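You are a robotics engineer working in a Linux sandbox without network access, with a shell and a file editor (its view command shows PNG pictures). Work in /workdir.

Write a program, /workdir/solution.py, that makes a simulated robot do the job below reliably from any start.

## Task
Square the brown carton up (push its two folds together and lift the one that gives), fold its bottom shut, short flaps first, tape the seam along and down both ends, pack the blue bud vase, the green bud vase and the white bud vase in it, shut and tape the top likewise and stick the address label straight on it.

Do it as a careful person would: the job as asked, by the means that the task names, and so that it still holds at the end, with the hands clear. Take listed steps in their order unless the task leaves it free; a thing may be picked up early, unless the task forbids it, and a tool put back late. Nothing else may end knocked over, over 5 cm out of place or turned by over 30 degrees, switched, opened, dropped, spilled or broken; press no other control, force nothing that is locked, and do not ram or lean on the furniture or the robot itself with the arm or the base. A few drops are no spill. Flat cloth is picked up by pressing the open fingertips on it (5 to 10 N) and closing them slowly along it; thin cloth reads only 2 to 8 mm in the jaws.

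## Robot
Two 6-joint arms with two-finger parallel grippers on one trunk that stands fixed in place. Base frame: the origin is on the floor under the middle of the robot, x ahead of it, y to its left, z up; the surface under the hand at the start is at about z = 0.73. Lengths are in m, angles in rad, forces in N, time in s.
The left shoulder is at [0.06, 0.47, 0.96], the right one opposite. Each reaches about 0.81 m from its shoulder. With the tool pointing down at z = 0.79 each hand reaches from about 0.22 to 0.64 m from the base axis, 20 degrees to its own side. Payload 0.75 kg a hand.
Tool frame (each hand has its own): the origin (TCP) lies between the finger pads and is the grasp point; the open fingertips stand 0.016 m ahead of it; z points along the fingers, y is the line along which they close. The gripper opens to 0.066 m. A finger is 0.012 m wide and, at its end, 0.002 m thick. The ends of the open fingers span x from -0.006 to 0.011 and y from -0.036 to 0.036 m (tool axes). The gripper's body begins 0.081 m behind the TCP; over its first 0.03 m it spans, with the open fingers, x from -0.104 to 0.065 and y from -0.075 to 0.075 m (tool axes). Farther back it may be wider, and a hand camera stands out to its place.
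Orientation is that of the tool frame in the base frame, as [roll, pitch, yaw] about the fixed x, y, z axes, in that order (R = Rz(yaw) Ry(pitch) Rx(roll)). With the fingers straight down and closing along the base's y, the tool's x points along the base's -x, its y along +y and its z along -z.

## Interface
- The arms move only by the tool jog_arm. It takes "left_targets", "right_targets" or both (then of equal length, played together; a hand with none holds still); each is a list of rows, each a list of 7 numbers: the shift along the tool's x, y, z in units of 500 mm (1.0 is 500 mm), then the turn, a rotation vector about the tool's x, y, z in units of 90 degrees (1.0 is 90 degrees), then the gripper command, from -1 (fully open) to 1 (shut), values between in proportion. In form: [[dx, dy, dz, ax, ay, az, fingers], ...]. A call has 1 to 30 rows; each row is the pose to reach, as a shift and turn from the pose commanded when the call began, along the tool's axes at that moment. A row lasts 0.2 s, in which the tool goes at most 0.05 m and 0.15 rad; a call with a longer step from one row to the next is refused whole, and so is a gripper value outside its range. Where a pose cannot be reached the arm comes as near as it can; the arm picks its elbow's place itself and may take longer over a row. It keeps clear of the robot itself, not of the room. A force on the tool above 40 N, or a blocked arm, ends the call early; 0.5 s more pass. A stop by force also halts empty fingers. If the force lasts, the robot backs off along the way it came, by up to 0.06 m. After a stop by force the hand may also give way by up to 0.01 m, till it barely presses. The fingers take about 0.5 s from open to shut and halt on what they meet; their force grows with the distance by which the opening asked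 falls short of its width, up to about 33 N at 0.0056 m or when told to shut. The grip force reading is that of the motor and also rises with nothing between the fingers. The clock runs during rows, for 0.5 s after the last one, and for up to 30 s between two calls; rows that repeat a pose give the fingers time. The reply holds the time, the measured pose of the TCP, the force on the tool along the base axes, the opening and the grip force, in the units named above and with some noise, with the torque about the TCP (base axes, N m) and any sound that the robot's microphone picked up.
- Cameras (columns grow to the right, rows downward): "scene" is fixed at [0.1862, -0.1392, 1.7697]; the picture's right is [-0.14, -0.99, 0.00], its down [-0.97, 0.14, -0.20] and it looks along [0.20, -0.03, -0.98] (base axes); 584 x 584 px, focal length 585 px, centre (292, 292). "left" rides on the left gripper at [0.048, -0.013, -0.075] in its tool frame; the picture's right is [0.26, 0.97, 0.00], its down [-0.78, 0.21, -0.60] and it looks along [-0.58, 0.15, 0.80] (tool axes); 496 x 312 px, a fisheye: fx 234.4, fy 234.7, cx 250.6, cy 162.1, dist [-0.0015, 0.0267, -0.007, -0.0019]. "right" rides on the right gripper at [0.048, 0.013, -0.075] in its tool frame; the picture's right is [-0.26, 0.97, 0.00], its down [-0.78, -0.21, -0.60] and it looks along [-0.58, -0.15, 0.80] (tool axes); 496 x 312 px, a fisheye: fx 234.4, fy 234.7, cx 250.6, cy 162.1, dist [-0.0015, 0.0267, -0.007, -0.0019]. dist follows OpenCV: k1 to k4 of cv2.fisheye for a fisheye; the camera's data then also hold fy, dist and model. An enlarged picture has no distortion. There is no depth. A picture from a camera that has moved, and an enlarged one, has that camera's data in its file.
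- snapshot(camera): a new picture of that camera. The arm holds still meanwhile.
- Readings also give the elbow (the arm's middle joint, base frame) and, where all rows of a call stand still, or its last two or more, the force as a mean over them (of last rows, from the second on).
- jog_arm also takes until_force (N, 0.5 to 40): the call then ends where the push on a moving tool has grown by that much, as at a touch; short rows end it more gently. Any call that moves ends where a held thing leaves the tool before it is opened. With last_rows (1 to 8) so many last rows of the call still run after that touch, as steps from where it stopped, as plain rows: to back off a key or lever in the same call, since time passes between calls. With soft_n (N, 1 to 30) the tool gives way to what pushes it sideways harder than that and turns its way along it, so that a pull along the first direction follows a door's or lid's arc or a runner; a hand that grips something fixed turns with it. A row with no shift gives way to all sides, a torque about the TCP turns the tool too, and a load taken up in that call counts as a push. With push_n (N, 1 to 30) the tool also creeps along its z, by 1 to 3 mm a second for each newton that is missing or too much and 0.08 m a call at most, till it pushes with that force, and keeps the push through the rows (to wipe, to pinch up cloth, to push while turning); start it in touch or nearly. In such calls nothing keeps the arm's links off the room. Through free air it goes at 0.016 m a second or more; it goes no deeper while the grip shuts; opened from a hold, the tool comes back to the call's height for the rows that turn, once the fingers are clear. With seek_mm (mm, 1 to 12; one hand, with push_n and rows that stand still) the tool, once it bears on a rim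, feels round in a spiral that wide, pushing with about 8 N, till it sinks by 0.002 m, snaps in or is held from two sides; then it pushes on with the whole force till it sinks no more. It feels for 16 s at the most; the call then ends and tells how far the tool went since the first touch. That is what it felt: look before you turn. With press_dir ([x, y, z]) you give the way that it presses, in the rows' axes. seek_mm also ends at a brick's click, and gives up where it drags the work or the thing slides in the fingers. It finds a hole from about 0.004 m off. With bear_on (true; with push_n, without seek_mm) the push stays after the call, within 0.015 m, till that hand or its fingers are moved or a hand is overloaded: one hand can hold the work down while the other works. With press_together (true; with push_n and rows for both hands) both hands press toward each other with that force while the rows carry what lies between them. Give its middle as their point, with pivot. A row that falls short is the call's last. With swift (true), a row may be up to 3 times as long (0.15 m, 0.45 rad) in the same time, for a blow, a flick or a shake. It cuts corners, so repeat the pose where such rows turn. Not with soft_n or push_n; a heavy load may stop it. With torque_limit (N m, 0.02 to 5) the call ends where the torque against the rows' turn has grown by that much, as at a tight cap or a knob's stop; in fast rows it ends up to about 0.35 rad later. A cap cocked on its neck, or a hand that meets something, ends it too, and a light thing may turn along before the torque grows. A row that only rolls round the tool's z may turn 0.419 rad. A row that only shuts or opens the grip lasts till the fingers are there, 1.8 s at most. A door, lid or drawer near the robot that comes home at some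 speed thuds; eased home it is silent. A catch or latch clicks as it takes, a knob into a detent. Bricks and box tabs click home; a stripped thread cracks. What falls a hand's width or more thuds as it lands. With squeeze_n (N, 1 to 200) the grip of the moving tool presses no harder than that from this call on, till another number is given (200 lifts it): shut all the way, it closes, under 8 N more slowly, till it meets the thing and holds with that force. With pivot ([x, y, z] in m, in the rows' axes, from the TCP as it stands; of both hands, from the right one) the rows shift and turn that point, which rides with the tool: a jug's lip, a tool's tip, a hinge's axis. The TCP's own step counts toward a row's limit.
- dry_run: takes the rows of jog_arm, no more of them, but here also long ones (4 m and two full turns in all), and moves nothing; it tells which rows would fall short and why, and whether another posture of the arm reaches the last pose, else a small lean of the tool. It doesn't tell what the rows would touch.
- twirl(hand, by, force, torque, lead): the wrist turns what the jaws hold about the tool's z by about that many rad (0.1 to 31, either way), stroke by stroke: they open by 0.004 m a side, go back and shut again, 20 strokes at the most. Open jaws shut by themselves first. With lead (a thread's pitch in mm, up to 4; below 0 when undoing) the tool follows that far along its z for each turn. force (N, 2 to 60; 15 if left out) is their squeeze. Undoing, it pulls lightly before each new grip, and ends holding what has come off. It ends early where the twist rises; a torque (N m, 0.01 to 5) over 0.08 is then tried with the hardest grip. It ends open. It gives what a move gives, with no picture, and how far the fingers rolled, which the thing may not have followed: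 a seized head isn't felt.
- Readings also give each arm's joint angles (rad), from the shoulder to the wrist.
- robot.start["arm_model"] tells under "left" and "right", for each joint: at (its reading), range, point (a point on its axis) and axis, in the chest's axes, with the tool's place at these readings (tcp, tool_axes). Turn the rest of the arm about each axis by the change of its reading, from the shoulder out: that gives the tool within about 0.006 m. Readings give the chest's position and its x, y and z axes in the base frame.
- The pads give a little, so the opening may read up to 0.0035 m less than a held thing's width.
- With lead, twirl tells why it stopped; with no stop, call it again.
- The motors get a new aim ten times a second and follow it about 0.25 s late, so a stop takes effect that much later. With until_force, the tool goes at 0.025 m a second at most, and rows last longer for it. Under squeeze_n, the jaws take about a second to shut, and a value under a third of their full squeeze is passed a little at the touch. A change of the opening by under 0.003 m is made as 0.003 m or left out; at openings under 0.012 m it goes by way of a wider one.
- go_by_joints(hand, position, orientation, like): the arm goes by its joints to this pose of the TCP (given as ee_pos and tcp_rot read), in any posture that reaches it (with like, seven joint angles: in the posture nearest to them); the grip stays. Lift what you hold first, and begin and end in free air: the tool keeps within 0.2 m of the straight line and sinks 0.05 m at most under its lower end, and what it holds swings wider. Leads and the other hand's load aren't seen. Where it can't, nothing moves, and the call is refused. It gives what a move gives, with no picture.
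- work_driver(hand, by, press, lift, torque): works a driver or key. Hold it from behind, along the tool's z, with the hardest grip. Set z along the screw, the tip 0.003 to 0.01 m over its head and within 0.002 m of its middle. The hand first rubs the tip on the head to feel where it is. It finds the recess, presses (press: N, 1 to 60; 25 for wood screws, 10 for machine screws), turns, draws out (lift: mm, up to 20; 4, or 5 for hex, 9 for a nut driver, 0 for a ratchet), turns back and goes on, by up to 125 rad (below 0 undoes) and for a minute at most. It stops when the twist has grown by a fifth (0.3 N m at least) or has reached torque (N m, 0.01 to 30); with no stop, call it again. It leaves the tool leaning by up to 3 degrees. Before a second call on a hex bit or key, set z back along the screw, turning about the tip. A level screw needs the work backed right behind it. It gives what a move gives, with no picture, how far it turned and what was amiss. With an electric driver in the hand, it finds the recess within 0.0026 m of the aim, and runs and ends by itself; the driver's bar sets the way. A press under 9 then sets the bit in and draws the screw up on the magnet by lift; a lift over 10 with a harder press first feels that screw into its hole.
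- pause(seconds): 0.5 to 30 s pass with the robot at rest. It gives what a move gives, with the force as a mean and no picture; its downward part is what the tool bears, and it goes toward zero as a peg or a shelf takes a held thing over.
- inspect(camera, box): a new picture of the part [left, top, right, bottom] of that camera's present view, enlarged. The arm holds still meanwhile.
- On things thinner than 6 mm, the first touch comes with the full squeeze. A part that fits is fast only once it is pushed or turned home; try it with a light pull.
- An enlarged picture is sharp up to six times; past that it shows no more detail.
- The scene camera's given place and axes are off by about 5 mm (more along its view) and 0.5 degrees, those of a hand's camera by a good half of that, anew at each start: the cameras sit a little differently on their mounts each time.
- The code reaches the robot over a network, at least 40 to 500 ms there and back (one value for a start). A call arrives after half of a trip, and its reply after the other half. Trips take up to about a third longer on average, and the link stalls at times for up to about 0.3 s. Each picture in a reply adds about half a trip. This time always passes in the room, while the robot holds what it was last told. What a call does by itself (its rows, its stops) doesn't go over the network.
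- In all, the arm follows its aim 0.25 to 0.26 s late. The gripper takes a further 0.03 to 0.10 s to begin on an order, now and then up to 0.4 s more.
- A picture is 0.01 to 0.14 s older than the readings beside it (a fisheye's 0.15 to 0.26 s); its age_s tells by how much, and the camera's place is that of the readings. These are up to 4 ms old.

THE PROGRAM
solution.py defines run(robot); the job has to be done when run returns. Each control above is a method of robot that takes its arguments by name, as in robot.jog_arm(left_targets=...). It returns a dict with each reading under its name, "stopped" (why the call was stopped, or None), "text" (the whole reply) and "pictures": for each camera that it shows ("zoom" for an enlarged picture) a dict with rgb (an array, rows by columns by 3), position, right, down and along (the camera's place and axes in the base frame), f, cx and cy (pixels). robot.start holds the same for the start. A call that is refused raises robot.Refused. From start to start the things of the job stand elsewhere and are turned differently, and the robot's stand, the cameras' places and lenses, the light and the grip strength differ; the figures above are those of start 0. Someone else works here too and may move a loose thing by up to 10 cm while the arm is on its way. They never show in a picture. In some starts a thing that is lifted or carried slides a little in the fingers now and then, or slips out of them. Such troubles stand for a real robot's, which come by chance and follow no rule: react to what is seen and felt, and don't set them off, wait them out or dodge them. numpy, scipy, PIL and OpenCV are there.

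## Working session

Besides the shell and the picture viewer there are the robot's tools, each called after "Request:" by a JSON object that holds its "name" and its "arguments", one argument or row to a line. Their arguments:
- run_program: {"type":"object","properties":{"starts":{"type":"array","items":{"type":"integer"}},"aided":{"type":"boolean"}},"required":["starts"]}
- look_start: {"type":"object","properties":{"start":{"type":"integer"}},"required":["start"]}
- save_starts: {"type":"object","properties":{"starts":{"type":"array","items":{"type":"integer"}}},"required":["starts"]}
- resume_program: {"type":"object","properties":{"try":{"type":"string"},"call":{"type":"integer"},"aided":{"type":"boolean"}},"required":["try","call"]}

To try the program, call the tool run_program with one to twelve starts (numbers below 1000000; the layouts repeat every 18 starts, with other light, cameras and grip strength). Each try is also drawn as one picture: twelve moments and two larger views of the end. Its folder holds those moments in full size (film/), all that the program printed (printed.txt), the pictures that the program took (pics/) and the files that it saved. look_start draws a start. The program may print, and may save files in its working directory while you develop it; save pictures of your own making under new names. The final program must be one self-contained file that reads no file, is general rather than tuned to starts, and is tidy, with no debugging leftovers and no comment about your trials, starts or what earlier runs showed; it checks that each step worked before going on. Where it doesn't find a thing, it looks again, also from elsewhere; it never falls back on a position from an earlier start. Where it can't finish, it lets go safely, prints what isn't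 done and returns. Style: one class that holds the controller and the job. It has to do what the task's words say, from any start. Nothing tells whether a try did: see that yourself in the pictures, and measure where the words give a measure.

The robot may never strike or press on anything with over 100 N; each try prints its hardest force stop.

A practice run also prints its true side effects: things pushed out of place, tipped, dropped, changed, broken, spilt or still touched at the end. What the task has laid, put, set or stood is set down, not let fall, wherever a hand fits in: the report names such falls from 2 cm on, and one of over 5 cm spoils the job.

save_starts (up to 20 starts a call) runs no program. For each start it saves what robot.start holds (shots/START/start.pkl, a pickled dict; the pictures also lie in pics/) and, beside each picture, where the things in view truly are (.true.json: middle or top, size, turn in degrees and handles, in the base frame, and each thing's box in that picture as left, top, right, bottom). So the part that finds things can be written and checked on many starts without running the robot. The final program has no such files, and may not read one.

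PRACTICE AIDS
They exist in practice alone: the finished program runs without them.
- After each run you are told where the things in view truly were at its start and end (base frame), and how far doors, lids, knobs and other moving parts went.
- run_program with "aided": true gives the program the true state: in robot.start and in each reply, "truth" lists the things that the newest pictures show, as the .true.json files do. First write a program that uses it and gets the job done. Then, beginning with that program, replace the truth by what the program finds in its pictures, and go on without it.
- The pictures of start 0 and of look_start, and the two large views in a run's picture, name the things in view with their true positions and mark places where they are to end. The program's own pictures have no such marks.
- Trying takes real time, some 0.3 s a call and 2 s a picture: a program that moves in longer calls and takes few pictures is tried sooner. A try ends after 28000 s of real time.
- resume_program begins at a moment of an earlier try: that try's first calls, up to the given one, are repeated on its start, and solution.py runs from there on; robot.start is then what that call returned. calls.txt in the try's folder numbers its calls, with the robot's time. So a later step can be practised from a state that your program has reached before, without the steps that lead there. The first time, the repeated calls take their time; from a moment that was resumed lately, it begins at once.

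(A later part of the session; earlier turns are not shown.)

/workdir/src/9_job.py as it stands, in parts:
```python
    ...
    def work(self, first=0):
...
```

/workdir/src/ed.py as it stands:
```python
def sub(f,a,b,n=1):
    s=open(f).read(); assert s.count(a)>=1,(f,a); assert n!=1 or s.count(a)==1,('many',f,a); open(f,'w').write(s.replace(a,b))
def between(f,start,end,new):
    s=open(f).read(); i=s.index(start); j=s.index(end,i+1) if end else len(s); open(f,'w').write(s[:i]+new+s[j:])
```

```bash
cd /workdir && sed -n 2261,2620p solution.py
```

```text
    def sits_deep(self, side):
        """Whether the hand's camera sees the held vase well between the fingers and not out toward their tips."""
        view = self.true(self.snapshot(side))[0]
        frame = self.at(side) @ inverse(self.load[side].grasp)
        foot = vase_below(view, frame[:3, 3])
        return foot is None or apply(inverse(frame), foot)[0] > -0.005

    def take_vase(self, side, colour, heading, pitch):
        """Lifts a vase a little by its neck, and takes it anew if it sits badly."""
        def hand(back):
            return vase_frame(self.vases[colour], heading) @ on_neck(pitch, back)

        self.reach(side, [hand(0.06), hand(0)], NECK_OPENING)
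        self.look_at_vase(side, colour)
        for tries in range(3):
            self.settle(0.012, **{side: hand(0.027)})
            self.look_at_vase(side, colour)
            self.settle(0.006, **{side: [hand(0.018), shifted(hand(0), -0.0015 * tries * toward(heading))]})
            self.fingers(side, 0, 20)
            self.hold(side, colour, 0.1, 0.03 * Z, VASE_POINTS, on_neck(pitch))
            self.glide(0.01, **{side: [raised(hand(0), up) for up in (0.002, 0.005, 0.035)]})
            self.check_vase(side)
            if self.sits_deep(side) or tries == 2:
                return
            self.glide(0.004, **{side: raised(hand(0), 0.002)})
            self.let_go(side, NECK_OPENING)
            self.note_vase(colour, self.vases[colour])

    def check_vase(self, side):
        if not 0.016 < self.opening[side] < 0.026:
            self.let_go(side, NECK_OPENING)
            raise Trouble('a vase is not in the fingers')

    def set_vase_down(self, side, foot):
        colour, grasp = self.load[side].name, self.load[side].grasp
        pitch = -np.arcsin(grasp[2, 2]) / DEG
        down = vase_frame(foot, best_hold(side, foot, (pitch,), self.obstacles())[0][0]) @ grasp
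        self.reach(side, [raised(down, 0.035), down])
        self.check_vase(side)
        self.settle(0.01, **{side: raised(down, 0.012)})
        self.glide(0.004, **{side: raised(down, -0.002)})
        self.let_go(side, NECK_OPENING)
        self.lift_off(side)
        self.note_vase(colour, foot)

    def relay(self, colour, pitches):
        """Has the left hand bring a vase within the right one's reach."""
        foot, blocks = self.vases[colour], self.obstacles([colour])
        (heading, pitch), _ = best_hold('left', foot, (80, 70, 60), blocks)
        spot, margin = plan_relay(pitch, pitches, self.blocks['board'][0], self.edge, blocks)
        if margin < 0:
            raise Trouble(f'there is no room to hand the {colour} vase on')
        self.take_vase('left', colour, heading, pitch)
        self.set_vase_down('left', spot)
        self.park('left')

    def pack_vase(self, colour):
        slot = self.slots[0]
        (heading, pitch), margin = best_hold('right', self.vases[colour], slot[2], self.obstacles([colour]))
        if margin < 0.01:
            self.relay(colour, slot[2])
            (heading, pitch), _ = best_hold('right', self.vases[colour], slot[2], self.obstacles([colour]))
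        self.take_vase('right', colour, heading, pitch)

        def way(skew):
            return [standing(self.box, True) @ T @ on_neck(pitch) for T in packing_way(slot, skew)]

        skew = max((0, -5, 5, -10, 10),
                   key=lambda each: min(ease(easiest('right', way(each))), 0.15) - 0.002 * abs(each))
        self.reach('right', way(skew))
        self.check_vase('right')
        self.follow_box()
        self.settle(0.012, right=way(skew)[1:3])
        self.glide(0.005, right=way(skew)[3:])
        self.let_go('right', 0.036)
        inward = -0.01 * np.sign(slot[0][0]) * toward(self.box[2])
        self.glide(0.01, right=[raised(way(skew)[-1], 0.02), shifted(way(skew)[2], inward)])
        self.lift_off('right', height=0.08)

    def packed_at(self, colour):
        """Looks down into the carton for a patch of a vase's glaze. Gives its place there, or None."""
        frame = standing(self.box, True)
        places = grid(np.arange(-0.08, 0.081, 0.005), np.arange(-0.045, 0.046, 0.005), [0])
        spots = apply(frame, places)
        for view in self.tour('right', frame[:3, 3], 0.27, 3, (65, 80, 95, 110), cone=16):
            view = self.true(view)[0]
            glaze = np.nan_to_num(sample(view['maps'][colour], project(view, spots[:, None] + 0.014 * RING))).mean(1)
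            if glaze.max() > 0.65:
                return places[glaze > glaze.max() - 0.1, :2].mean(axis=0)
        return None

    # ------------------------------------------------------------ the label

    def label_hold(self):
        """The skew with which the left hand takes the label and the pitch with which it lays it on."""
        def margins(hold):
            yield 0.0236 - 0.0001 * sum(hold)
            peeling = carry(level(*self.label[:2], LABEL_Z, self.label[2]), peeling_way(hold[0]))
            yield leeway('left', peeling, LABEL_OPENING, self.obstacles(['feeder']) + [TABLE_BLOCK])
            sticking = carry(standing(self.box, True) @ LABEL_PLACE, sticking_way(*hold))
            yield leeway('left', sticking, 0, self.obstacles(['carton']))

        return best_of(itertools.product((0, 15, 30, 45), (36, 48)), margins)[0]

    def take_label(self):
        """Pinches the end that stands out from the feeder and peels the label off."""
        self.find_label()
        self.peeling = self.label_hold()
        way = [level(*self.label[:2], LABEL_Z, self.label[2]) @ T for T in peeling_way(self.peeling[0])]
        self.reach('left', way, LABEL_OPENING)
        views = self.true(self.snapshot('left'), self.zoom([*self.label[:2], LABEL_Z], 0.12))
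        now, share, _ = refine(views, 'paper', label_shape, self.label, [0.01, 0.01, 0.05], (0.01, 0.005, 0.003))
        if share < 0.25 or norm(now[:2] - self.label[:2]) > 0.007:
            raise Trouble('the label has been moved')
        self.settle(0.01, left=way[1])
        self.glide(0.002, {'left': 0}, left=way[2])
        self.fingers('left', 0)
        self.glide(0.006, left=way[3:])
        corners = held_label_shape([LABEL_HALF[0], 0, 0, 35 * DEG, 0])[0]
        self.hold('left', 'label', 0, 0 * Z, corners, on_label(self.peeling[0], 28, 35))

    def put_label_back(self):
        way = [level(*self.label[:2], LABEL_Z, self.label[2]) @ T for T in peeling_way(self.peeling[0])[::-1]]
        self.reach('left', way)
        self.glide(0.006, left=way[1:4])
        self.let_go('left', LABEL_OPENING)
        self.glide(0.006, left=way[4:])
        self.park('left')

    def aim_label(self, place, lean):
        """Where to bring the label that hangs over its place, given how the cameras see it sit in the fingers."""
        def fit(views):
            found, share, _ = refine(views, 'paper', held_label_shape, guess, [0.01, 0.01, 0.1, 0.1, 0.003],
                                     (0.015, 0.008, 0.004, 0.003))
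            return found if share > 0.4 else None

        end = apply(place, LABEL_HALF * X)
        found = guess = [*end[:2], bearing(place[:3, 0]), lean * DEG, end[2] + 0.01]
        with suppress(*[Trouble] * self.retrying):
            tour = self.tour('right', end, 0.2, 3, (50, 65), unit(place[:3, 0] + Z))
            found = self.search('the held label', end, 0.12, tour, fit)
        return level(*end, guess[2]) @ inverse(level(*found[:2], end[2], found[2])) @ place

    def lay_label(self):
        """Lays the label down on the carton and has the right hand pin it while the left one lets go."""
        skew, pitch = self.peeling
        self.reach('left', carry(standing(self.box, True) @ LABEL_PLACE, sticking_way(skew, pitch)))
        place = self.follow_box() @ LABEL_PLACE
        self.settle(0.01, left=place @ on_label(skew, pitch, pitch + 7, 0, 0.01))
        way = self.aim_label(place, pitch + 7) @ np.array(sticking_way(skew, pitch))
        self.reach('right', carry(place, [pressing(0.13, 0, 0.06), pressing(-0.04, 0)]), 0)
        self.settle(0.02, right=place @ pressing(0.04, 0, 0.05)[0])
        self.settle(0.004, left=raised(way[1], 0.01))
        self.glide(0.004, left=list(way[1:5]))
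        self.press(place, [(0.036, 0), (0.01, 0)])
        self.glide(0.01, right=carry(place, [pressing(0.01, 0, 0.006), pressing(0.01, 0), pressing(0.01, 0, 0, 7)]))
        self.let_go('left', 0.008)
        self.glide(0.004, left=way[5])
        self.glide(left=raised(shifted(way[5], -0.04 * way[5][:3, 2]), 0.04))
        self.glide(0.01, right=carry(place, [pressing(0.01, 0), pressing(0.01, 0, 0.03)]))
        self.park('left')

    def smooth_label(self):
        place = standing(self.box, True) @ LABEL_PLACE
        if norm(tip_of(self.goal('right')) - place[:3, 3]) > 0.05:
            self.reach('right', carry(place, [pressing(0, 0, 0.04), pressing(-0.04, 0), pressing(0.04, 0)]), 0)
        self.press(place, itertools.product((-0.024, -0.043, 0, 0.022, 0.043), (0, -0.021, 0.021)))
        self.lift_off('right')

    def label_turn(self):
        """By how much the label on the carton is turned from the seam; None if it is not seen there."""
        place = standing(self.box, True) @ LABEL_PLACE
        views = [*self.tour('left', place[:3, 3], 0.25, 1, (55, 70), cone=40)]
        self.park()
        views.append(self.zoom(place[:3, 3], 0.14))
        shape, guess = partial(label_shape, height=place[2, 3]), [*place[:2, 3], self.box[2]]
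        start, score = seek(self.true(*views), 'paper', shape, guess, 0.025, np.arange(-20, 21, 4) * DEG, 0.003)
        found, share, _ = refine(self.true(*views), 'paper', shape, start, [0.02, 0.02, 0.1], (0.004, 0.003))
        return abs(found[2] - self.box[2]) if score > 0.18 and share > 0.4 else None

    def press(self, frame, spots):
        for x, y in spots:
            down = [pressing(x, y, 0.012), pressing(x, y), pressing(x, y, 0, 7)]
            self.glide(0.012, right=carry(frame, down + down[::-1]))

    # ------------------------------------------------------------ the job

    def square(self):
        """Opens the flat carton into a square tube that lies on a long wall."""
        if self.retrying:
            self.measure_tube()
        if abs(self.tube[3] - np.pi / 2) > 8 * DEG:
            self.make_room()
            self.drag_flat()
            self.open_carton()
            self.find_tube()
        if abs(self.tube[3] - np.pi / 2) > 8 * DEG:
            raise Trouble('the carton is not square')

    def stand(self):
        """Stands the tube, bottom up, where both hands can work on it."""
        self.site = plan_work(self.obstacles(['carton']), self.edge)[0]
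        if self.retrying:
            self.find_carton(False)
        if not self.stands:
            self.stand_carton()
        self.find_box()

    def spread(self, lean=-6):
        """Bends the long flaps outward unless both already lean by so many degrees."""
        self.place_box()
        if max(self.box[4 + FRONT], self.box[4 + BACK]) > lean * DEG:
            self.spread_flaps()
            self.find_box()

    def shut_short(self):
        """Folds the short flaps in and checks that they stay down."""
        self.spread(-1)
        self.fold_short_flaps()
        self.find_box()
        if min(self.box[4 + NEAR], self.box[4 + FAR]) < 76 * DEG:
            raise Trouble('a short flap stands too high')

    def shut_and_tape(self):
        """Folds the long flaps in, tapes them and checks the seam and both ends."""
        self.place_box()
        if self.retrying and self.tape_is_on():
            return
        self.fold_long_flaps()
        self.take_gun()
        self.tape_seam()
        self.put_gun()
        self.find_box()
        if not self.tape_is_on():
            raise Trouble('the tape does not cover the seam and both ends')

    def turn(self):
        """Turns the carton onto its shut bottom, by way of its back wall."""
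        if self.retrying:
            self.find_carton(True)
        if not self.upright:
            self.find_box()
            self.lay_down()
            self.find_tube()
        if not self.stands:
            self.stand_carton()
        self.find_box()

    def pack(self, colour):
        """Sets a vase into the carton and checks that it is there."""
        self.place_box()
        place = self.packed_at(colour) if self.retrying else None
        if place is None:
            self.park()
            self.find_vases(list(self.vases))
            self.park()
            self.pack_vase(colour)
            if self.packed_at(colour) is None:
                raise Trouble(f'the {colour} vase was not seen in the carton')
            place = self.slots[0][0]
        self.slots.remove(min(self.slots, key=lambda slot: norm(np.subtract(slot[0], place))))
        del self.vases[colour]
        self.blocks.pop(colour, None)

    def stick_label(self):
        """Sticks the label on a long top flap and checks that it lies straight."""
        if self.load['left'].name == 'label':
            self.find_box()
        else:
            self.place_box()
            if not self.retrying or self.label_turn() is None:
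                self.take_label()
        if self.load['left'].name == 'label':
            self.lay_label()
        self.smooth_label()
        self.find_box()
        turn = self.label_turn()
        if turn is None or turn > 5 * DEG:
            raise Trouble('the label does not lie straight on the carton')

    def return_gun(self):
        """Lays the gun back if it is not in its place, and takes the hands clear."""
        if self.gun_home is not None:
            self.take_gun()
            self.put_gun()
        self.park()

    def recover(self):
        """Takes the hands clear of the work and puts back what they hold."""
        for side in ('right', 'left'):
            now = self.goal(side)
            back = shifted(now, -0.04 * now[:3, 2] * (now[2, 2] > -0.77 and not self.load[side].name))
            over_carton = self.stands and norm(now[:2, 3] - self.box[:2]) < 0.08
            for rise in (0.995 - now[2, 3] if over_carton else 0.09, 0.05, 0.02) if now[2, 3] < 0.97 else ():
                try:
                    self.glide(0.015, **{side: [back, raised(back, rise)]})
                    break
                except Trouble:
                    continue
        for side in SIDES:
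            if self.load[side].name == 'gun':
                self.put_gun()
            elif self.load[side].name == 'hanging gun':
                self.lay_gun()
            elif self.load[side].name in COLOURS:
                self.set_vase_down(side, self.vases[self.load[side].name])
        self.park()

    def gets_clear(self):
        """Tries a few times to recover. Tells whether that worked."""
        for _ in range(4):
            with suppress(Exception):
                self.recover()
                return True
        return False

    def attempt(self, name, step):
        """Does a step, and again after trouble. Tells whether it got done."""
        for tries in range(4):
            self.retrying = tries > 0
            try:
                self.keep_watch()
                step()
                return True
            except Exception as trouble:
                print(f'Trouble with {name}: {trouble}.')
                if not self.gets_clear():
                    break
        if self.load['left'].name == 'label':
            with suppress(Trouble, self.robot.Refused):
                self.put_label_back()
        return False

    def steps(self):
        return [('looking round', self.survey),
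                ('squaring the carton', self.square),
                ('standing the carton', self.stand),
                ('spreading the bottom flaps', self.spread),
                ('folding the short bottom flaps', self.shut_short),
                ('shutting and taping the bottom', self.shut_and_tape),
                ('turning the carton over', self.turn),
                ('spreading the top flaps', self.spread),
                *[(f'packing the {colour} vase', partial(self.pack, colour)) for colour in COLOURS],
                ('folding the short top flaps', self.shut_short),
                ('shutting and taping the top', self.shut_and_tape),
                ('sticking the label on', self.stick_label),
                ('laying the tape gun back', self.return_gun)]

    def work(self, first=0):
        steps = self.steps()
        for k, (name, step) in list(enumerate(steps))[first:]:
            if not self.attempt(name, step):
                print('Not done: ' + ', '.join(name for name, _ in steps[k:]) + '.')
                return
        print('The carton is packed, taped and labelled.')


def run(robot):
    Packer(robot).work()
```

```bash
cd /workdir/src && cat mk.sh main.py x/all.py x/r3.py x/r1.py; cat dev.py; tail -18 9_job.py; cat ../dev/sum.sh; head -5 6_control.py; tail -3 5_moves.py
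```

```text
#!/bin/bash
# mk.sh [dev file]: builds solution.py (final when no argument)
cd /workdir/src; cat [0-9]_*.py > lib.py
if [ -n "$1" ]; then cat lib.py dev.py "$1" > ../solution.py; else cat lib.py main.py | grep -v '# dev$' > ../solution.py; fi
python3 -m py_compile ../solution.py

def run(robot):
    Packer(robot).work()

def experiment(J):
    J.work()

STATE='150_start4068/m8'
def experiment(J):
    k=J.count; J.count-=1
    J.work(k)
STATE='157_start11/m1'
def experiment(J):
    J.count-=1
    print('done',J.attempt(*J.steps()[14]),loud=True)


# ================================================================ development only
import pickle, time, traceback, builtins
LOG = open('log.txt', 'w', buffering=1)
def print(*a, loud=False):
    builtins.print(*a, file=LOG)
    if loud or globals().get('LOUD'): builtins.print(*a)
np.set_printoptions(precision=3, suppress=True, linewidth=200)


def true_box(things):
    A, B = [], []
    side = {'left': (-0.10175, 0, 0.0445), 'right': (0.10175, 0, 0.0445), 'front': (0, 0.06675, 0.048), 'back': (0, -0.06675, 0.048)}
    for t in things:
        w = t['name'].split()
        if w[:2] != ['brown', 'carton'] or w[-1] == 'inside': continue
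        x, y, h = side['front' if len(w) == 2 else w[2]]
        if w[-1] == 'flap': A.append([x, y, h if w[3] == 'top' else -h]); B.append(t['pivot'])
        else: A.append([x, y, 0]); B.append(t['centre'])
    if len(A) < 3: return None
    A, B = np.array(A), np.array(B); R = Rotation.align_vectors(B - B.mean(0), A - A.mean(0))[0].as_matrix()
    return pose(B.mean(0) - R @ A.mean(0), R)


def true_gun(things, guess):
    g = [t for t in things if t['name'] == 'red tape gun']
    if not g: return None
    g = g[0]
    def T(v): return pose(guess[:3, 3] + v[:3], Rotation.from_rotvec(v[3:]).as_matrix() @ guess[:3, :3])
    def f(v):
        G = T(v); x = G[:3, 0]
        r = [G[:3] @ [-0.1415, 0.051, 0, 1] - g['centre'], G[:3] @ [-0.2345, 0.0335, 0, 1] - g['handles'][0], [0.1 * (np.arccos(G[2, 2]) - g['tilt'] * DEG)], 0.002 * v[3:], [0.1 * (x[1] * np.cos(g['yaw'] * DEG) - x[0] * np.sin(g['yaw'] * DEG))]]
        r.append([0.5 * (np.abs(G[2, :3]) @ [0.307, 0.125, 0.058] - g['foot_top_z'][1] + g['foot_top_z'][0])])
        return np.concatenate(r)
    return T(min((least_squares(f, np.r_[0, 0, 0, guess[:3, 1] * a]) for a in (0.01, 0.3, -0.3)), key=lambda r: r.cost).x)


class Spy:
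    """Passes calls on to the robot and keeps the last reply, the truth and the time."""
    def __init__(self, robot):
        self.inner, self.start, self.Refused = robot, robot.start, robot.Refused
        self.things, self.known, self.time, self.calls, self.last = [], {}, 0, 0, robot.start
    def __getattr__(self, name):
        def call(**k):
            try: r = getattr(self.inner, name)(**k)
            except self.Refused as e:
                print('   refused', name, str(e)[:120]); raise
            self.calls += 1; self.time = r.get('time', self.time)
            if 'left_ee_pos' in r: self.last = r
            if r.get('truth'):
                self.things = r['truth']
                for t in r['truth']: self.known[t['name']] = t
            extra = [l[:150] for l in r['text'].split('\n') if l and ('reach' in l or not l.startswith(('left', 'right', 'time', 'chest', 'stops so far', 'heard: rip')))]
            if extra and name in ('jog_arm', 'go_by_joints'): print('   >>', self.calls, extra)
            return r
        return call


class Dev(Packer):
    def __init__(self, robot, state=None):
        self.shots = []; self.tag = ''; self.log = []
        super().__init__(Spy(robot))
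        if state:
            d = pickle.load(open('/workdir/runs/' + state + '.pkl', 'rb')); self.robot.calls = d.pop('calls'); self.robot.known = d.pop('known')
            d['order'] = {s: Order(*o) for s, o in d['order'].items()}
            d['load'] = {s: Load(*o) for s, o in d['load'].items()}
            self.__dict__.update(d); self.stands = d.get('stands', self.box is not None)
            if self.leads['left'][1, 1] > 0.011: self.leads = {side: np.zeros((2, 6)) for side in SIDES}
            if 'STOOD' in globals(): self.__dict__.update(STOOD)
    def developed(self, picture, camera):
        v = super().developed(picture, camera)
        with open('shots.stream', 'ab') as f: pickle.dump(dict({k: x for k, x in v.items() if k != 'maps'}, call=self.robot.calls, truth=self.robot.things, tag=self.tag, errors=self.errors.copy(), white=np.median(self.whites[camera], axis=0) if self.whites[camera] else np.ones(3), qs=dict(self.q)), f)
        return v
    def play(self, orders, *a, **k):
        super().play(orders, *a, **k); self.jot(orders, 'jog')
    def send_by_joints(self, side, order):
        r = super().send_by_joints(side, order); self.jot([side], 'joints'); return r
    def jot(self, sides, how):
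        r = self.robot.last
        self.log += [(s, how, self.q[s].copy(), tuple(self.order[s]), np.r_[r[s + '_force'], r[s + '_wrist_torque']], self.tag, self.load[s].mass) for s in sides]
    def mark(self, name):
        self.wait(0.5)
        d = {k: v for k, v in self.__dict__.items() if k not in ('robot', 'shots', 'sightings', 'log') and not callable(v)}
        d['order'] = {s: tuple(o) for s, o in self.order.items()}; d['load'] = {s: tuple(o) for s, o in self.load.items()}; d['calls'] = self.robot.calls; d['known'] = self.robot.known
        d['sightings'] = [({k: x for k, x in v.items() if k not in ('maps', 'rgb')}, k, e) for v, k, e in self.sightings]
        pickle.dump(d, open(name + '.pkl', 'wb')); print('MARK', name, 'call', self.robot.calls, 't', self.robot.time)
    def note(self, *what): print('  ', *what)
    def attempt(self, name, step):
        self.tag = name; self.count = getattr(self, 'count', -1) + 1; self.mark('m%d' % self.count); print('STEP', self.count, name)
        try: return super().attempt(name, step)
        finally:
            self.see('after'); self.vrep()
            if self.box is not None and 'label' in name: self.lab('label')
    def recover(self):
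        print('TROUBLE', self.count, 'call', self.robot.calls, traceback.format_exc().strip().split('\n')[-1][-90:], loud=True); print(traceback.format_exc()[-900:]); self.rep(); self.see('trouble', half=0.4)
        print('  things', [(t['name'], t['centre'], t.get('tilt')) for t in self.robot.things if 'carton' not in t['name']])
        try: return super().recover()
        except Exception: print('IN RECOVER', traceback.format_exc()[-500:]); raise
    def save(self):
        pickle.dump(dict(shots=self.shots, errors=self.errors, known=self.robot.known, log=self.log), open('shots.pkl', 'wb'))
    def flaps(self):
        return ' '.join(''.join(w[0] for w in t['name'].split()[2:]) + '=%.1f' % t['now'] for t in sorted(self.robot.things, key=lambda t: t['name']) if 'now' in t)
    def grasp_from_truth(self):
        G0 = self.at('right') @ inverse(self.grasp); G = true_gun(self.robot.things, G0); B = true_box(self.robot.things)
        if G is None or B is None: return print('   gun unseen')
        G = shifted(G, standing(self.box, self.upright)[:3, 3] - B[:3, 3]) if not hasattr(self, 'gauge') else shifted(G, self.gauge)
        D = inverse(G0) @ G
        print('    gun slip', np.round(rotation_vector(D[:3, :3]) / DEG, 1), np.round(D[:3, 3] * 1000), 'roller', apply(inverse(standing(self.box, self.upright)), G[:3, 3]) - LONG_H * Z, self.opening['right'], len(self.heard), self.heard[-1:])
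        return G
    def lab(self, tag):
        self.zoom(standing(self.box, True)[:3, 3] + 0.05 * Z, 0.12); B = true_box(self.robot.things)
        for t in self.robot.things:
            if t['name'] == 'address label' and B is not None:
                B = B @ pose(0 * Z, spin(2, np.pi * (B[:3, 0] @ toward(self.box[2]) < 0)))
                print('   ', tag, np.round(1000 * (apply(inverse(B), t['centre']) - (LONG_H + CARD / 2) * Z), 1), 'yaw %.1f' % ((t['yaw'] - bearing(B[:3, 0]) / DEG) % 180 - 90), t['tilt'], t['foot_top_z'], 'box', B[:2, 3], round(bearing(B[:3, 0]) / DEG, 1))
    def vrep(self):
        B = true_box(self.robot.things)
        if B is not None and self.box is not None:
            if B[2, 2] < 0: return
            B = B @ pose(0 * Z, spin(2, np.pi * (B[:3, 0] @ toward(self.box[2]) < 0)))
            print('    vases', *[(np.round(1000 * (apply(inverse(B), t['centre']) + (LONG_H - CARD / 2 - 0.035) * Z)).astype(int).tolist(), t['tilt']) for t in self.robot.things if t['name'] == 'bud vase'])
    def legs(self, views, frame, side):
        for view in views:
            v = self.true(view)[0]; d = np.arange(0.004, 0.06, 0.002); spots = grid([-SIGN[side] * (HALF_L + CARD)], [0], LONG_H - d)
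            middle, *sides = (np.mean([np.log(colours_at(v, apply(frame, spots + (y + e) * Y))) @ [1, -1, 0] for e in np.linspace(-0.006, 0.006, 7)], axis=0) for y in (0.005, -0.04, 0.04))
            print('    leg', side, ''.join('#' if c > 0.035 else '.' for c in middle - np.maximum(*sides)), '(4mm + 2mm each)')
            yield view
    def rep(self, tag=''):
        r = self.robot.last
        print(' ', tag, *[f"{s[0]} {tip_of(self.at(s))} e{np.round((self.at(s) - self.goal(s))[:3, 3] * 1000).astype(int)} F{np.round(r[s + '_force']).astype(int)}" for s in SIDES])
    def see(self, tag='', at=(0.39, -0.2, 0.82), half=0.22):
        self.tag = tag; self.zoom(np.array(at), half); B = true_box(self.robot.things)
        print(f' [{self.robot.time:.0f}] {tag}:', self.flaps(), '' if B is None else f'box {B[:3, 3]} yaw {bearing(B[:3, 0]) / DEG:.1f} z {B[:3, 2].round(2)}')
        return B


def run(robot):
    job = Dev(robot, globals().get('STATE'))
    t0 = time.time()
    try: experiment(job)
    except Exception: print(traceback.format_exc()[-600:], loud=True)
    finally: job.save(); print('end', job.robot.time, 'calls', job.robot.calls, 'real %.0f' % (time.time() - t0), 'step', getattr(job, 'count', None), 'MB', __import__('resource').getrusage(0).ru_maxrss // 1024, loud=True)

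                ('folding the short bottom flaps', self.shut_short),
                ('shutting and taping the bottom', self.shut_and_tape),
                ('turning the carton over', self.turn),
                ('spreading the top flaps', self.spread),
                *[(f'packing the {colour} vase', partial(self.pack, colour)) for colour in COLOURS],
                ('folding the short top flaps', self.shut_short),
                ('shutting and taping the top', self.shut_and_tape),
                ('sticking the label on', self.stick_label),
                ('laying the tape gun back', self.return_gun)]

    def work(self, first=0):
        steps = self.steps()
        for k, (name, step) in list(enumerate(steps))[first:]:
            if not self.attempt(name, step):
                print('Not done: ' + ', '.join(name for name, _ in steps[k:]) + '.')
                return
        print('The carton is packed, taped and labelled.')

#!/bin/bash
# sum.sh RUNPREFIX: compact per-start summary of taping and checks
for d in /workdir/runs/$1_start*; do f=$d/log.txt; [ -f $f ] || continue
echo "$(basename $d) grip $(grep -m1 '   handle' $f | awk '{print $3}') dabs $(grep -c '^   gun \[ *-\?0.14 ' $f) legs $(grep '    leg ' $f | awk '{s=$3; sub(/\.\..*/,"",s); printf "%d ",2+2*length(s)}') label $(grep 'label on' $f | tail -1 | sed 's/.*\[\(.*\)\].*/\1/' | tr -s ' ') hold $(grep '   hold' $f | sed 's/.*hold //' | tr -d ' \n')"
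done
# ---------------------------------------------------------------- controller and job

class Trouble(Exception):
    """A step did not go as planned."""

def pressing(x, y, gap=0.0, force=0):
    """The shut right hand on the label."""
    return tip_at([x, y, gap], tool(150 * DEG, 66), -0.001), -Z * force
```

```bash
cd /workdir/src && python3 - <<'EOF'
from ed import *
sub('9_job.py', """    def work(self, first=0):
        steps = self.steps()
        for k, (name, step) in list(enumerate(steps))[first:]:
""", """    def work(self):
        steps = self.steps()
        for k, (name, step) in enumerate(steps):
""")
open('5_moves.py','a').write('\n\n')
EOF
cat > x/r3.py <<'EOF'

STATE='150_start4068/m8'
def experiment(J):
    k=J.count; J.count-=1
    steps=J.steps()[k:]; J.steps=lambda: steps
    J.work()
EOF
./mk.sh; grep -n -B4 "controller and job" ../solution.py; grep -n "work(" mock.py; ./mk.sh x/all.py; df -h /workdir | tail -1
```

```text
1175-    """The shut right hand on the label."""
1176-    return tip_at([x, y, gap], tool(150 * DEG, 66), -0.001), -Z * force
1177-
1178-
1179:# ---------------------------------------------------------------- controller and job
112:    try: M.work()
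/dev/vda        252G   58G   25G  71% /
```

Request:
{"name": "run_program", "arguments": {
  "starts": [4088,4089,4090,4091,4092,4093]
}}

```text
start 4088: the program ran to its end; ended at 2115 s after 1232 calls; force stops 0; side effects: none; picture: runs/160_start4088/film.png
truly, at the start (base frame, m): brown carton middle [0.481, -0.206, 0.732], turned -89.0 degrees; bud vase middle [0.383, 0.098, 0.777], turned 88.0 degrees; brown carton inside top [0.439, -0.207, 0.798], turned -89.0 degrees; bud vase middle [0.388, 0.002, 0.777], turned 88.0 degrees; bud vase middle [0.467, 0.053, 0.777], turned 88.0 degrees; address label middle [0.594, 0.073, 0.805], turned -88.0 degrees; brown carton front bottom flap middle [0.4, -0.208, 0.732], turned to 0.0 degrees (shut 90.0, open 0.0); brown carton left bottom flap middle [0.403, -0.173, 0.738], turned to 0.0 degrees (shut 90.0, open 0.0); brown carton back bottom flap middle [0.402, -0.338, 0.74], turned to 0.0 degrees (shut 90.0, open 0.0); brown carton left wall middle [0.48, -0.171, 0.738], turned to 2.0 degrees (shut 90.0, open 0.0); brown carton back wall middle [0.484, -0.336, 0.74], turned to 178.0 degrees (shut 90.0, open 0.0); brown carton left top flap middle [0.558, -0.169, 0.738], turned to 0.0 degrees (shut 90.0, open 0.0); brown carton front top flap middle [0.562, -0.204, 0.732], turned to 0.0 degrees (shut 90.0, open 0.0); brown carton back top flap middle [0.565, -0.334, 0.74], turned to 0.0 degrees (shut 90.0, open 0.0); vase board middle [0.424, 0.049, 0.736], turned -92.0 degrees; red tape gun middle [0.51, -0.51, 0.759], turned 12.0 degrees
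truly, at the end (base frame, m): brown carton middle [0.455, -0.11, 0.78], turned -38.0 degrees; address label middle [0.44, -0.139, 0.831], turned -128.0 degrees; brown carton back top flap middle [0.396, -0.191, 0.828], turned to 89.7 degrees (shut 90.0, open 0.0); brown carton left top flap middle [0.361, -0.121, 0.824], turned to 90.0 degrees (shut 90.0, open 0.0); brown carton back wall middle [0.375, -0.217, 0.78], turned to 91.5 degrees (shut 90.0, open 0.0); brown carton left wall middle [0.335, -0.101, 0.78], turned to 88.5 degrees (shut 90.0, open 0.0); brown carton front top flap middle [0.435, -0.136, 0.828], turned to 90.4 degrees (shut 90.0, open 0.0); brown carton right top flap middle [0.469, -0.207, 0.824], turned to 90.3 degrees (shut 90.0, open 0.0); brown carton right wall middle [0.495, -0.227, 0.78], turned to 88.5 degrees (shut 90.0, open 0.0); vase board middle [0.426, 0.088, 0.736], turned -93.0 degrees
truly, parts that move: brown carton front bottom flap turns from 90 (shut) to 0 (open) degrees: 0 at the start, -14.8 to 90.4 on the way, 90 at the end; brown carton left bottom flap turns from 90 (shut) to 0 (open) degrees: 0 at the start, 0 to 141.2 on the way, 89.6 at the end; brown carton back bottom flap turns from 90 (shut) to 0 (open) degrees: 0 at the start, -30.7 to 90.5 on the way, 90 at the end; brown carton left wall turns from 90 (shut) to 0 (open) degrees: 2 at the start, 2 to 135.1 on the way, 88.5 at the end; brown carton back wall turns from 90 (shut) to 0 (open) degrees: 178 at the start, 45 to 178 on the way, 91.5 at the end; brown carton left top flap turns from 90 (shut) to 0 (open) degrees: 0 at the start, 0 to 140.6 on the way, 90 at the end; brown carton front top flap turns from 90 (shut) to 0 (open) degrees: 0 at the start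, -24.3 to 90.4 on the way, 90.4 at the end; brown carton back top flap turns from 90 (shut) to 0 (open) degrees: 0 at the start, -21.9 to 90.4 on the way, 89.7 at the end
end 2113.9 calls 1232 real 1358 step 14 MB 232

start 4089: the program ran to its end; ended at 1817 s after 1112 calls; force stops 0; side effects: none; picture: runs/160_start4089/film.png
truly, at the start (base frame, m): brown carton middle [0.487, -0.257, 0.732], turned -109.0 degrees; bud vase middle [0.38, 0.05, 0.777], turned 71.0 degrees; brown carton inside top [0.447, -0.243, 0.798], turned -109.0 degrees; bud vase middle [0.356, -0.044, 0.777], turned 71.0 degrees; bud vase middle [0.447, -0.019, 0.777], turned 71.0 degrees; address label middle [0.59, 0.018, 0.805], turned -110.0 degrees; vase board middle [0.405, -0.01, 0.736], turned -109.0 degrees; brown carton left bottom flap middle [0.425, -0.199, 0.738], turned to 0.0 degrees (shut 90.0, open 0.0); brown carton front bottom flap middle [0.41, -0.231, 0.732], turned to 0.0 degrees (shut 90.0, open 0.0); brown carton back bottom flap middle [0.368, -0.354, 0.74], turned to 0.0 degrees (shut 90.0, open 0.0); brown carton left wall middle [0.498, -0.224, 0.738], turned to 2.0 degrees (shut 90.0, open 0.0); brown carton back wall middle [0.445, -0.38, 0.74], turned to 178.0 degrees (shut 90.0, open 0.0); label feeder middle [0.62, 0.007, 0.767], turned -110.0 degrees; brown carton left top flap middle [0.572, -0.249, 0.738], turned to 0.0 degrees (shut 90.0, open 0.0); brown carton front top flap middle [0.564, -0.283, 0.732], turned to 0.0 degrees (shut 90.0, open 0.0); brown carton back top flap middle [0.522, -0.406, 0.74], turned to 0.0 degrees (shut 90.0, open 0.0)
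truly, at the end (base frame, m): brown carton middle [0.442, -0.149, 0.78], turned -40.0 degrees; address label middle [0.422, -0.179, 0.83], turned -129.0 degrees; brown carton left top flap middle [0.347, -0.157, 0.824], turned to 90.2 degrees (shut 90.0, open 0.0); brown carton back top flap middle [0.379, -0.228, 0.828], turned to 89.6 degrees (shut 90.0, open 0.0); brown carton left wall middle [0.321, -0.136, 0.78], turned to 89.3 degrees (shut 90.0, open 0.0); brown carton back wall middle [0.358, -0.253, 0.78], turned to 90.7 degrees (shut 90.0, open 0.0); brown carton front top flap middle [0.421, -0.175, 0.828], turned to 90.4 degrees (shut 90.0, open 0.0); brown carton right top flap middle [0.452, -0.245, 0.824], turned to 90.3 degrees (shut 90.0, open 0.0); brown carton right wall middle [0.478, -0.266, 0.78], turned to 89.3 degrees (shut 90.0, open 0.0); vase board middle [0.419, 0.028, 0.736], turned -110.0 degrees
truly, parts that move: brown carton left bottom flap turns from 90 (shut) to 0 (open) degrees: 0 at the start, 0 to 139.8 on the way, 89.6 at the end; brown carton front bottom flap turns from 90 (shut) to 0 (open) degrees: 0 at the start, -26.2 to 90.4 on the way, 90 at the end; brown carton back bottom flap turns from 90 (shut) to 0 (open) degrees: 0 at the start, -30 to 90.4 on the way, 90 at the end; brown carton left wall turns from 90 (shut) to 0 (open) degrees: 2 at the start, 2 to 135 on the way, 89.3 at the end; brown carton back wall turns from 90 (shut) to 0 (open) degrees: 178 at the start, 45 to 178 on the way, 90.7 at the end; brown carton left top flap turns from 90 (shut) to 0 (open) degrees: 0 at the start, 0 to 140.7 on the way, 90.2 at the end; brown carton front top flap turns from 90 (shut) to 0 (open) degrees: 0 at the start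, -26.7 to 90.5 on the way, 90.4 at the end; brown carton back top flap turns from 90 (shut) to 0 (open) degrees: 0 at the start, -25.1 to 90.5 on the way, 89.6 at the end
end 1816.3 calls 1112 real 1214 step 14 MB 232

start 4090: the program ran to its end; ended at 1565 s after 1072 calls; force stops 0; side effects: none; picture: runs/160_start4090/film.png
truly, at the start (base frame, m): bud vase middle [0.444, 0.028, 0.777], turned 9.0 degrees; brown carton inside top [0.433, -0.264, 0.798], turned -113.0 degrees; bud vase middle [0.35, 0.006, 0.777], turned 9.0 degrees; bud vase middle [0.414, -0.064, 0.777], turned 9.0 degrees; address label middle [0.581, -0.045, 0.805], turned -61.0 degrees; vase board middle [0.403, -0.022, 0.736], turned -171.0 degrees; brown carton left bottom flap middle [0.414, -0.218, 0.738], turned to 0.0 degrees (shut 90.0, open 0.0); brown carton front bottom flap middle [0.396, -0.249, 0.732], turned to 0.0 degrees (shut 90.0, open 0.0); brown carton back bottom flap middle [0.346, -0.368, 0.74], turned to 0.0 degrees (shut 90.0, open 0.0); brown carton left wall middle [0.485, -0.248, 0.738], turned to 2.0 degrees (shut 90.0, open 0.0); label feeder middle [0.609, -0.03, 0.767], turned -61.0 degrees; brown carton back wall middle [0.421, -0.4, 0.74], turned to 178.0 degrees (shut 90.0, open 0.0); brown carton left top flap middle [0.556, -0.278, 0.738], turned to 0.0 degrees (shut 90.0, open 0.0); brown carton front top flap middle [0.546, -0.312, 0.732], turned to 0.0 degrees (shut 90.0, open 0.0); brown carton back top flap middle [0.496, -0.432, 0.74], turned to 0.0 degrees (shut 90.0, open 0.0)
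truly, at the end (base frame, m): brown carton middle [0.437, -0.152, 0.78], turned -38.0 degrees; address label middle [0.422, -0.182, 0.83], turned -128.0 degrees; brown carton left top flap middle [0.343, -0.163, 0.824], turned to 90.1 degrees (shut 90.0, open 0.0); brown carton back top flap middle [0.377, -0.233, 0.828], turned to 89.7 degrees (shut 90.0, open 0.0); brown carton left wall middle [0.317, -0.143, 0.78], turned to 89.0 degrees (shut 90.0, open 0.0); brown carton back wall middle [0.357, -0.259, 0.78], turned to 91.0 degrees (shut 90.0, open 0.0); brown carton front top flap middle [0.417, -0.178, 0.828], turned to 90.4 degrees (shut 90.0, open 0.0); brown carton right top flap middle [0.451, -0.248, 0.824], turned to 90.1 degrees (shut 90.0, open 0.0); brown carton right wall middle [0.478, -0.268, 0.78], turned to 89.0 degrees (shut 90.0, open 0.0); vase board middle [0.398, 0.015, 0.736], turned -173.0 degrees
truly, parts that move: brown carton left bottom flap turns from 90 (shut) to 0 (open) degrees: 0 at the start, 0 to 139.8 on the way, 89.7 at the end; brown carton front bottom flap turns from 90 (shut) to 0 (open) degrees: 0 at the start, -20.5 to 90.4 on the way, 90 at the end; brown carton back bottom flap turns from 90 (shut) to 0 (open) degrees: 0 at the start, -31.3 to 90.4 on the way, 90 at the end; brown carton left wall turns from 90 (shut) to 0 (open) degrees: 2 at the start, 2 to 135 on the way, 89 at the end; brown carton back wall turns from 90 (shut) to 0 (open) degrees: 178 at the start, 45 to 178 on the way, 91 at the end; brown carton left top flap turns from 90 (shut) to 0 (open) degrees: 0 at the start, 0 to 139.5 on the way, 90.1 at the end; brown carton front top flap turns from 90 (shut) to 0 (open) degrees: 0 at the start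, -25.5 to 90.4 on the way, 90.4 at the end; brown carton back top flap turns from 90 (shut) to 0 (open) degrees: 0 at the start, -23.8 to 90.4 on the way, 89.7 at the end
end 1564.4 calls 1070 real 1082 step 14 MB 232

start 4091: the program ran to its end; ended at 1825 s after 1155 calls; force stops 0; side effects: none; picture: runs/160_start4091/film.png
truly, at the start (base frame, m): brown carton middle [0.392, -0.125, 0.732], turned -96.0 degrees; bud vase middle [0.446, 0.205, 0.777], turned -15.0 degrees; brown carton inside top [0.351, -0.121, 0.798], turned -96.0 degrees; bud vase middle [0.352, 0.222, 0.777], turned -15.0 degrees; bud vase middle [0.383, 0.133, 0.777], turned -15.0 degrees; address label middle [0.551, 0.175, 0.805], turned -91.0 degrees; brown carton left bottom flap middle [0.319, -0.082, 0.738], turned to 0.0 degrees (shut 90.0, open 0.0); brown carton left wall middle [0.396, -0.09, 0.738], turned to 2.0 degrees (shut 90.0, open 0.0); brown carton front bottom flap middle [0.312, -0.116, 0.732], turned to 0.0 degrees (shut 90.0, open 0.0); vase board middle [0.389, 0.176, 0.736], turned 165.0 degrees; brown carton back bottom flap middle [0.297, -0.245, 0.74], turned to 0.0 degrees (shut 90.0, open 0.0); brown carton left top flap middle [0.473, -0.099, 0.738], turned to 0.0 degrees (shut 90.0, open 0.0); brown carton back wall middle [0.378, -0.254, 0.74], turned to 178.0 degrees (shut 90.0, open 0.0); brown carton front top flap middle [0.473, -0.134, 0.732], turned to 0.0 degrees (shut 90.0, open 0.0); brown carton back top flap middle [0.459, -0.264, 0.74], turned to 0.0 degrees (shut 90.0, open 0.0); label feeder middle [0.583, 0.174, 0.767], turned -91.0 degrees
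truly, at the end (base frame, m): brown carton middle [0.444, -0.111, 0.78], turned -37.0 degrees; address label middle [0.427, -0.14, 0.83], turned -127.0 degrees; brown carton left top flap middle [0.35, -0.124, 0.824], turned to 90.0 degrees (shut 90.0, open 0.0); brown carton back top flap middle [0.385, -0.193, 0.828], turned to 89.5 degrees (shut 90.0, open 0.0); brown carton back wall middle [0.366, -0.219, 0.78], turned to 90.8 degrees (shut 90.0, open 0.0); brown carton left wall middle [0.323, -0.104, 0.78], turned to 89.2 degrees (shut 90.0, open 0.0); brown carton front top flap middle [0.425, -0.138, 0.828], turned to 90.4 degrees (shut 90.0, open 0.0); brown carton right top flap middle [0.46, -0.207, 0.824], turned to 90.1 degrees (shut 90.0, open 0.0); vase board middle [0.4, 0.215, 0.736], turned 165.0 degrees; brown carton right wall middle [0.487, -0.226, 0.78], turned to 89.2 degrees (shut 90.0, open 0.0); red tape gun middle [0.461, -0.424, 0.759], turned -18.0 degrees
truly, parts that move: brown carton left bottom flap turns from 90 (shut) to 0 (open) degrees: 0 at the start, 0 to 139.4 on the way, 89.6 at the end; brown carton left wall turns from 90 (shut) to 0 (open) degrees: 2 at the start, 2 to 135 on the way, 89.2 at the end; brown carton front bottom flap turns from 90 (shut) to 0 (open) degrees: 0 at the start, -27.3 to 90.4 on the way, 90 at the end; brown carton back bottom flap turns from 90 (shut) to 0 (open) degrees: 0 at the start, -23.1 to 90.4 on the way, 90 at the end; brown carton left top flap turns from 90 (shut) to 0 (open) degrees: 0 at the start, 0 to 139.3 on the way, 90 at the end; brown carton back wall turns from 90 (shut) to 0 (open) degrees: 178 at the start, 45 to 178 on the way, 90.8 at the end; brown carton front top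 flap turns from 90 (shut) to 0 (open) degrees: 0 at the start, -22.3 to 90.4 on the way, 90.4 at the end; brown carton back top flap turns from 90 (shut) to 0 (open) degrees: 0 at the start, -26 to 90.4 on the way, 89.5 at the end
end 1824.5 calls 1152 real 1210 step 14 MB 233

start 4092: the program ran to its end; ended at 1550 s after 1041 calls; force stops 0; side effects: none; picture: runs/160_start4092/film.png
truly, at the start (base frame, m): bud vase middle [0.432, 0.085, 0.777], turned -28.0 degrees; brown carton inside top [0.452, -0.187, 0.798], turned -99.0 degrees; bud vase middle [0.343, 0.124, 0.777], turned -28.0 degrees; bud vase middle [0.353, 0.03, 0.777], turned -28.0 degrees; address label middle [0.537, 0.098, 0.805], turned -88.0 degrees; vase board middle [0.369, 0.07, 0.736], turned 152.0 degrees; label feeder middle [0.569, 0.099, 0.767], turned -88.0 degrees; brown carton front bottom flap middle [0.413, -0.181, 0.732], turned to 0.0 degrees (shut 90.0, open 0.0); brown carton left bottom flap middle [0.423, -0.147, 0.738], turned to 0.0 degrees (shut 90.0, open 0.0); brown carton back bottom flap middle [0.392, -0.309, 0.74], turned to 0.0 degrees (shut 90.0, open 0.0); brown carton left wall middle [0.499, -0.159, 0.738], turned to 2.0 degrees (shut 90.0, open 0.0); brown carton back wall middle [0.473, -0.322, 0.74], turned to 178.0 degrees (shut 90.0, open 0.0); brown carton left top flap middle [0.576, -0.172, 0.738], turned to 0.0 degrees (shut 90.0, open 0.0); brown carton front top flap middle [0.574, -0.207, 0.732], turned to 0.0 degrees (shut 90.0, open 0.0); brown carton back top flap middle [0.553, -0.335, 0.74], turned to 0.0 degrees (shut 90.0, open 0.0); red tape gun middle [0.423, -0.515, 0.759], turned -11.0 degrees
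truly, at the end (base frame, m): brown carton middle [0.441, -0.126, 0.78], turned -38.0 degrees; address label middle [0.423, -0.154, 0.83], turned -128.0 degrees; brown carton left top flap middle [0.346, -0.137, 0.824], turned to 90.0 degrees (shut 90.0, open 0.0); brown carton back top flap middle [0.38, -0.206, 0.828], turned to 89.8 degrees (shut 90.0, open 0.0); brown carton back wall middle [0.36, -0.233, 0.78], turned to 90.5 degrees (shut 90.0, open 0.0); brown carton left wall middle [0.32, -0.117, 0.78], turned to 89.5 degrees (shut 90.0, open 0.0); brown carton front top flap middle [0.421, -0.152, 0.828], turned to 90.4 degrees (shut 90.0, open 0.0); brown carton right top flap middle [0.455, -0.221, 0.824], turned to 90.1 degrees (shut 90.0, open 0.0); vase board middle [0.369, 0.07, 0.736], turned 152.0 degrees; brown carton right wall middle [0.481, -0.242, 0.78], turned to 89.5 degrees (shut 90.0, open 0.0)
truly, parts that move: brown carton front bottom flap turns from 90 (shut) to 0 (open) degrees: 0 at the start, -23.7 to 90.5 on the way, 90 at the end; brown carton left bottom flap turns from 90 (shut) to 0 (open) degrees: 0 at the start, 0 to 138.1 on the way, 89.6 at the end; brown carton back bottom flap turns from 90 (shut) to 0 (open) degrees: 0 at the start, -28 to 90.5 on the way, 90 at the end; brown carton left wall turns from 90 (shut) to 0 (open) degrees: 2 at the start, 2 to 135 on the way, 89.5 at the end; brown carton back wall turns from 90 (shut) to 0 (open) degrees: 178 at the start, 45 to 178 on the way, 90.5 at the end; brown carton left top flap turns from 90 (shut) to 0 (open) degrees: 0 at the start, 0 to 137.6 on the way, 90 at the end; brown carton front top flap turns from 90 (shut) to 0 (open) degrees: 0 at the start, -23.5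 to 90.4 on the way, 90.4 at the end; brown carton back top flap turns from 90 (shut) to 0 (open) degrees: 0 at the start, -26.8 to 90.4 on the way, 89.8 at the end
end 1549.5 calls 1037 real 1044 step 14 MB 233

start 4093: the program ran to its end; ended at 1596 s after 1044 calls; force stops 0; side effects: none; picture: runs/160_start4093/film.png
truly, at the start (base frame, m): brown carton middle [0.394, -0.246, 0.732], turned -107.0 degrees; bud vase middle [0.431, -0.011, 0.777], turned -81.0 degrees; brown carton inside top [0.354, -0.233, 0.798], turned -107.0 degrees; bud vase middle [0.408, 0.083, 0.777], turned -81.0 degrees; bud vase middle [0.339, 0.018, 0.777], turned -81.0 degrees; address label middle [0.542, -0.048, 0.805], turned -86.0 degrees; vase board middle [0.381, 0.03, 0.736], turned 99.0 degrees; brown carton back wall middle [0.355, -0.37, 0.74], turned to 178.0 degrees (shut 90.0, open 0.0); brown carton back bottom flap middle [0.278, -0.345, 0.74], turned to 0.0 degrees (shut 90.0, open 0.0); brown carton front bottom flap middle [0.317, -0.221, 0.732], turned to 0.0 degrees (shut 90.0, open 0.0); brown carton left wall middle [0.405, -0.212, 0.738], turned to 2.0 degrees (shut 90.0, open 0.0); brown carton left bottom flap middle [0.331, -0.189, 0.738], turned to 0.0 degrees (shut 90.0, open 0.0); brown carton back top flap middle [0.433, -0.394, 0.74], turned to 0.0 degrees (shut 90.0, open 0.0); brown carton front top flap middle [0.472, -0.27, 0.732], turned to 0.0 degrees (shut 90.0, open 0.0); brown carton left top flap middle [0.479, -0.236, 0.738], turned to 0.0 degrees (shut 90.0, open 0.0); label feeder middle [0.574, -0.046, 0.767], turned -86.0 degrees
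truly, at the end (base frame, m): brown carton middle [0.427, -0.152, 0.78], turned -37.0 degrees; address label middle [0.411, -0.183, 0.83], turned -126.0 degrees; brown carton left top flap middle [0.333, -0.166, 0.824], turned to 90.2 degrees (shut 90.0, open 0.0); brown carton back top flap middle [0.369, -0.234, 0.828], turned to 89.7 degrees (shut 90.0, open 0.0); brown carton left wall middle [0.306, -0.146, 0.78], turned to 89.4 degrees (shut 90.0, open 0.0); brown carton back wall middle [0.349, -0.261, 0.78], turned to 90.6 degrees (shut 90.0, open 0.0); brown carton front top flap middle [0.408, -0.179, 0.828], turned to 90.4 degrees (shut 90.0, open 0.0); brown carton right top flap middle [0.443, -0.248, 0.824], turned to 90.3 degrees (shut 90.0, open 0.0); brown carton right wall middle [0.47, -0.267, 0.78], turned to 89.4 degrees (shut 90.0, open 0.0); vase board middle [0.381, 0.03, 0.736], turned 99.0 degrees
truly, parts that move: brown carton back wall turns from 90 (shut) to 0 (open) degrees: 178 at the start, 45 to 178 on the way, 90.6 at the end; brown carton back bottom flap turns from 90 (shut) to 0 (open) degrees: 0 at the start, -30.4 to 90.5 on the way, 90 at the end; brown carton front bottom flap turns from 90 (shut) to 0 (open) degrees: 0 at the start, -23.4 to 90.5 on the way, 90 at the end; brown carton left wall turns from 90 (shut) to 0 (open) degrees: 2 at the start, 2 to 135.1 on the way, 89.4 at the end; brown carton left bottom flap turns from 90 (shut) to 0 (open) degrees: 0 at the start, 0 to 138.9 on the way, 89.6 at the end; brown carton back top flap turns from 90 (shut) to 0 (open) degrees: 0 at the start, -24.2 to 90.4 on the way, 89.7 at the end; brown carton front top flap turns from 90 (shut) to 0 (open) degrees: 0 at the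 start, -24.4 to 90.4 on the way, 90.4 at the end; brown carton left top flap turns from 90 (shut) to 0 (open) degrees: 0 at the start, 0 to 138.6 on the way, 90.2 at the end
end 1596.2 calls 1043 real 1101 step 14 MB 233
```

```bash
cd /workdir; dev/sum.sh 160; for d in runs/160_start*; do grep -h "packed\|Not done\|Trouble" $d/log.txt | tail -3; grep "vases" $d/log.txt | tail -4 | head -1; done
```

```text
160_start4088 grip 32.9 dabs 30 legs 58 54 58 58  label  3.932 -1.953 -0.251 hold (-90,18,38)(90,0,30)
160_start4089 grip 31.1 dabs 32 legs 58 58 58 58  label  1.042 -3.285 0.164 hold (-90,0,38)(90,0,30)
160_start4090 grip 28.3 dabs 22 legs 58 58 58 58  label  4.067 -1.802 0.299 hold (-90,0,38)(90,0,30)
160_start4091 grip 20.3 dabs 38 legs 58 58 58 58  label  2.519 -1.483 0.048 hold (-90,18,30)(-90,18,30)
160_start4092 grip 28.6 dabs 22 legs 58 58 58 58  label  3.122 -0.995 0.28  hold (-90,18,38)(90,0,30)
160_start4093 grip 32.4 dabs 24 legs 58 58 58 58  label  3.596 -1.895 0.602 hold (-90,0,38)(90,0,30)
   packed green [1.0, 0.88, 0.1]
   packed white [0.77, 1.0, 1.0]
The carton is packed, taped and labelled.
   packed green [0.93, 0.8, 0.07]
   packed white [0.95, 1.0, 1.0]
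The carton is packed, taped and labelled.
   packed green [0.99, 0.73, 0.08]
   packed white [0.97, 1.0, 1.0]
The carton is packed, taped and labelled.
   packed green [1.0, 0.98, 0.19]
   packed white [0.92, 1.0, 1.0]
The carton is packed, taped and labelled.
   packed green [0.99, 1.0, 0.21]
   packed white [0.95, 1.0, 1.0]
The carton is packed, taped and labelled.
   packed green [0.99, 1.0, 0.22]
   packed white [0.99, 1.0, 1.0]
The carton is packed, taped and labelled.
```

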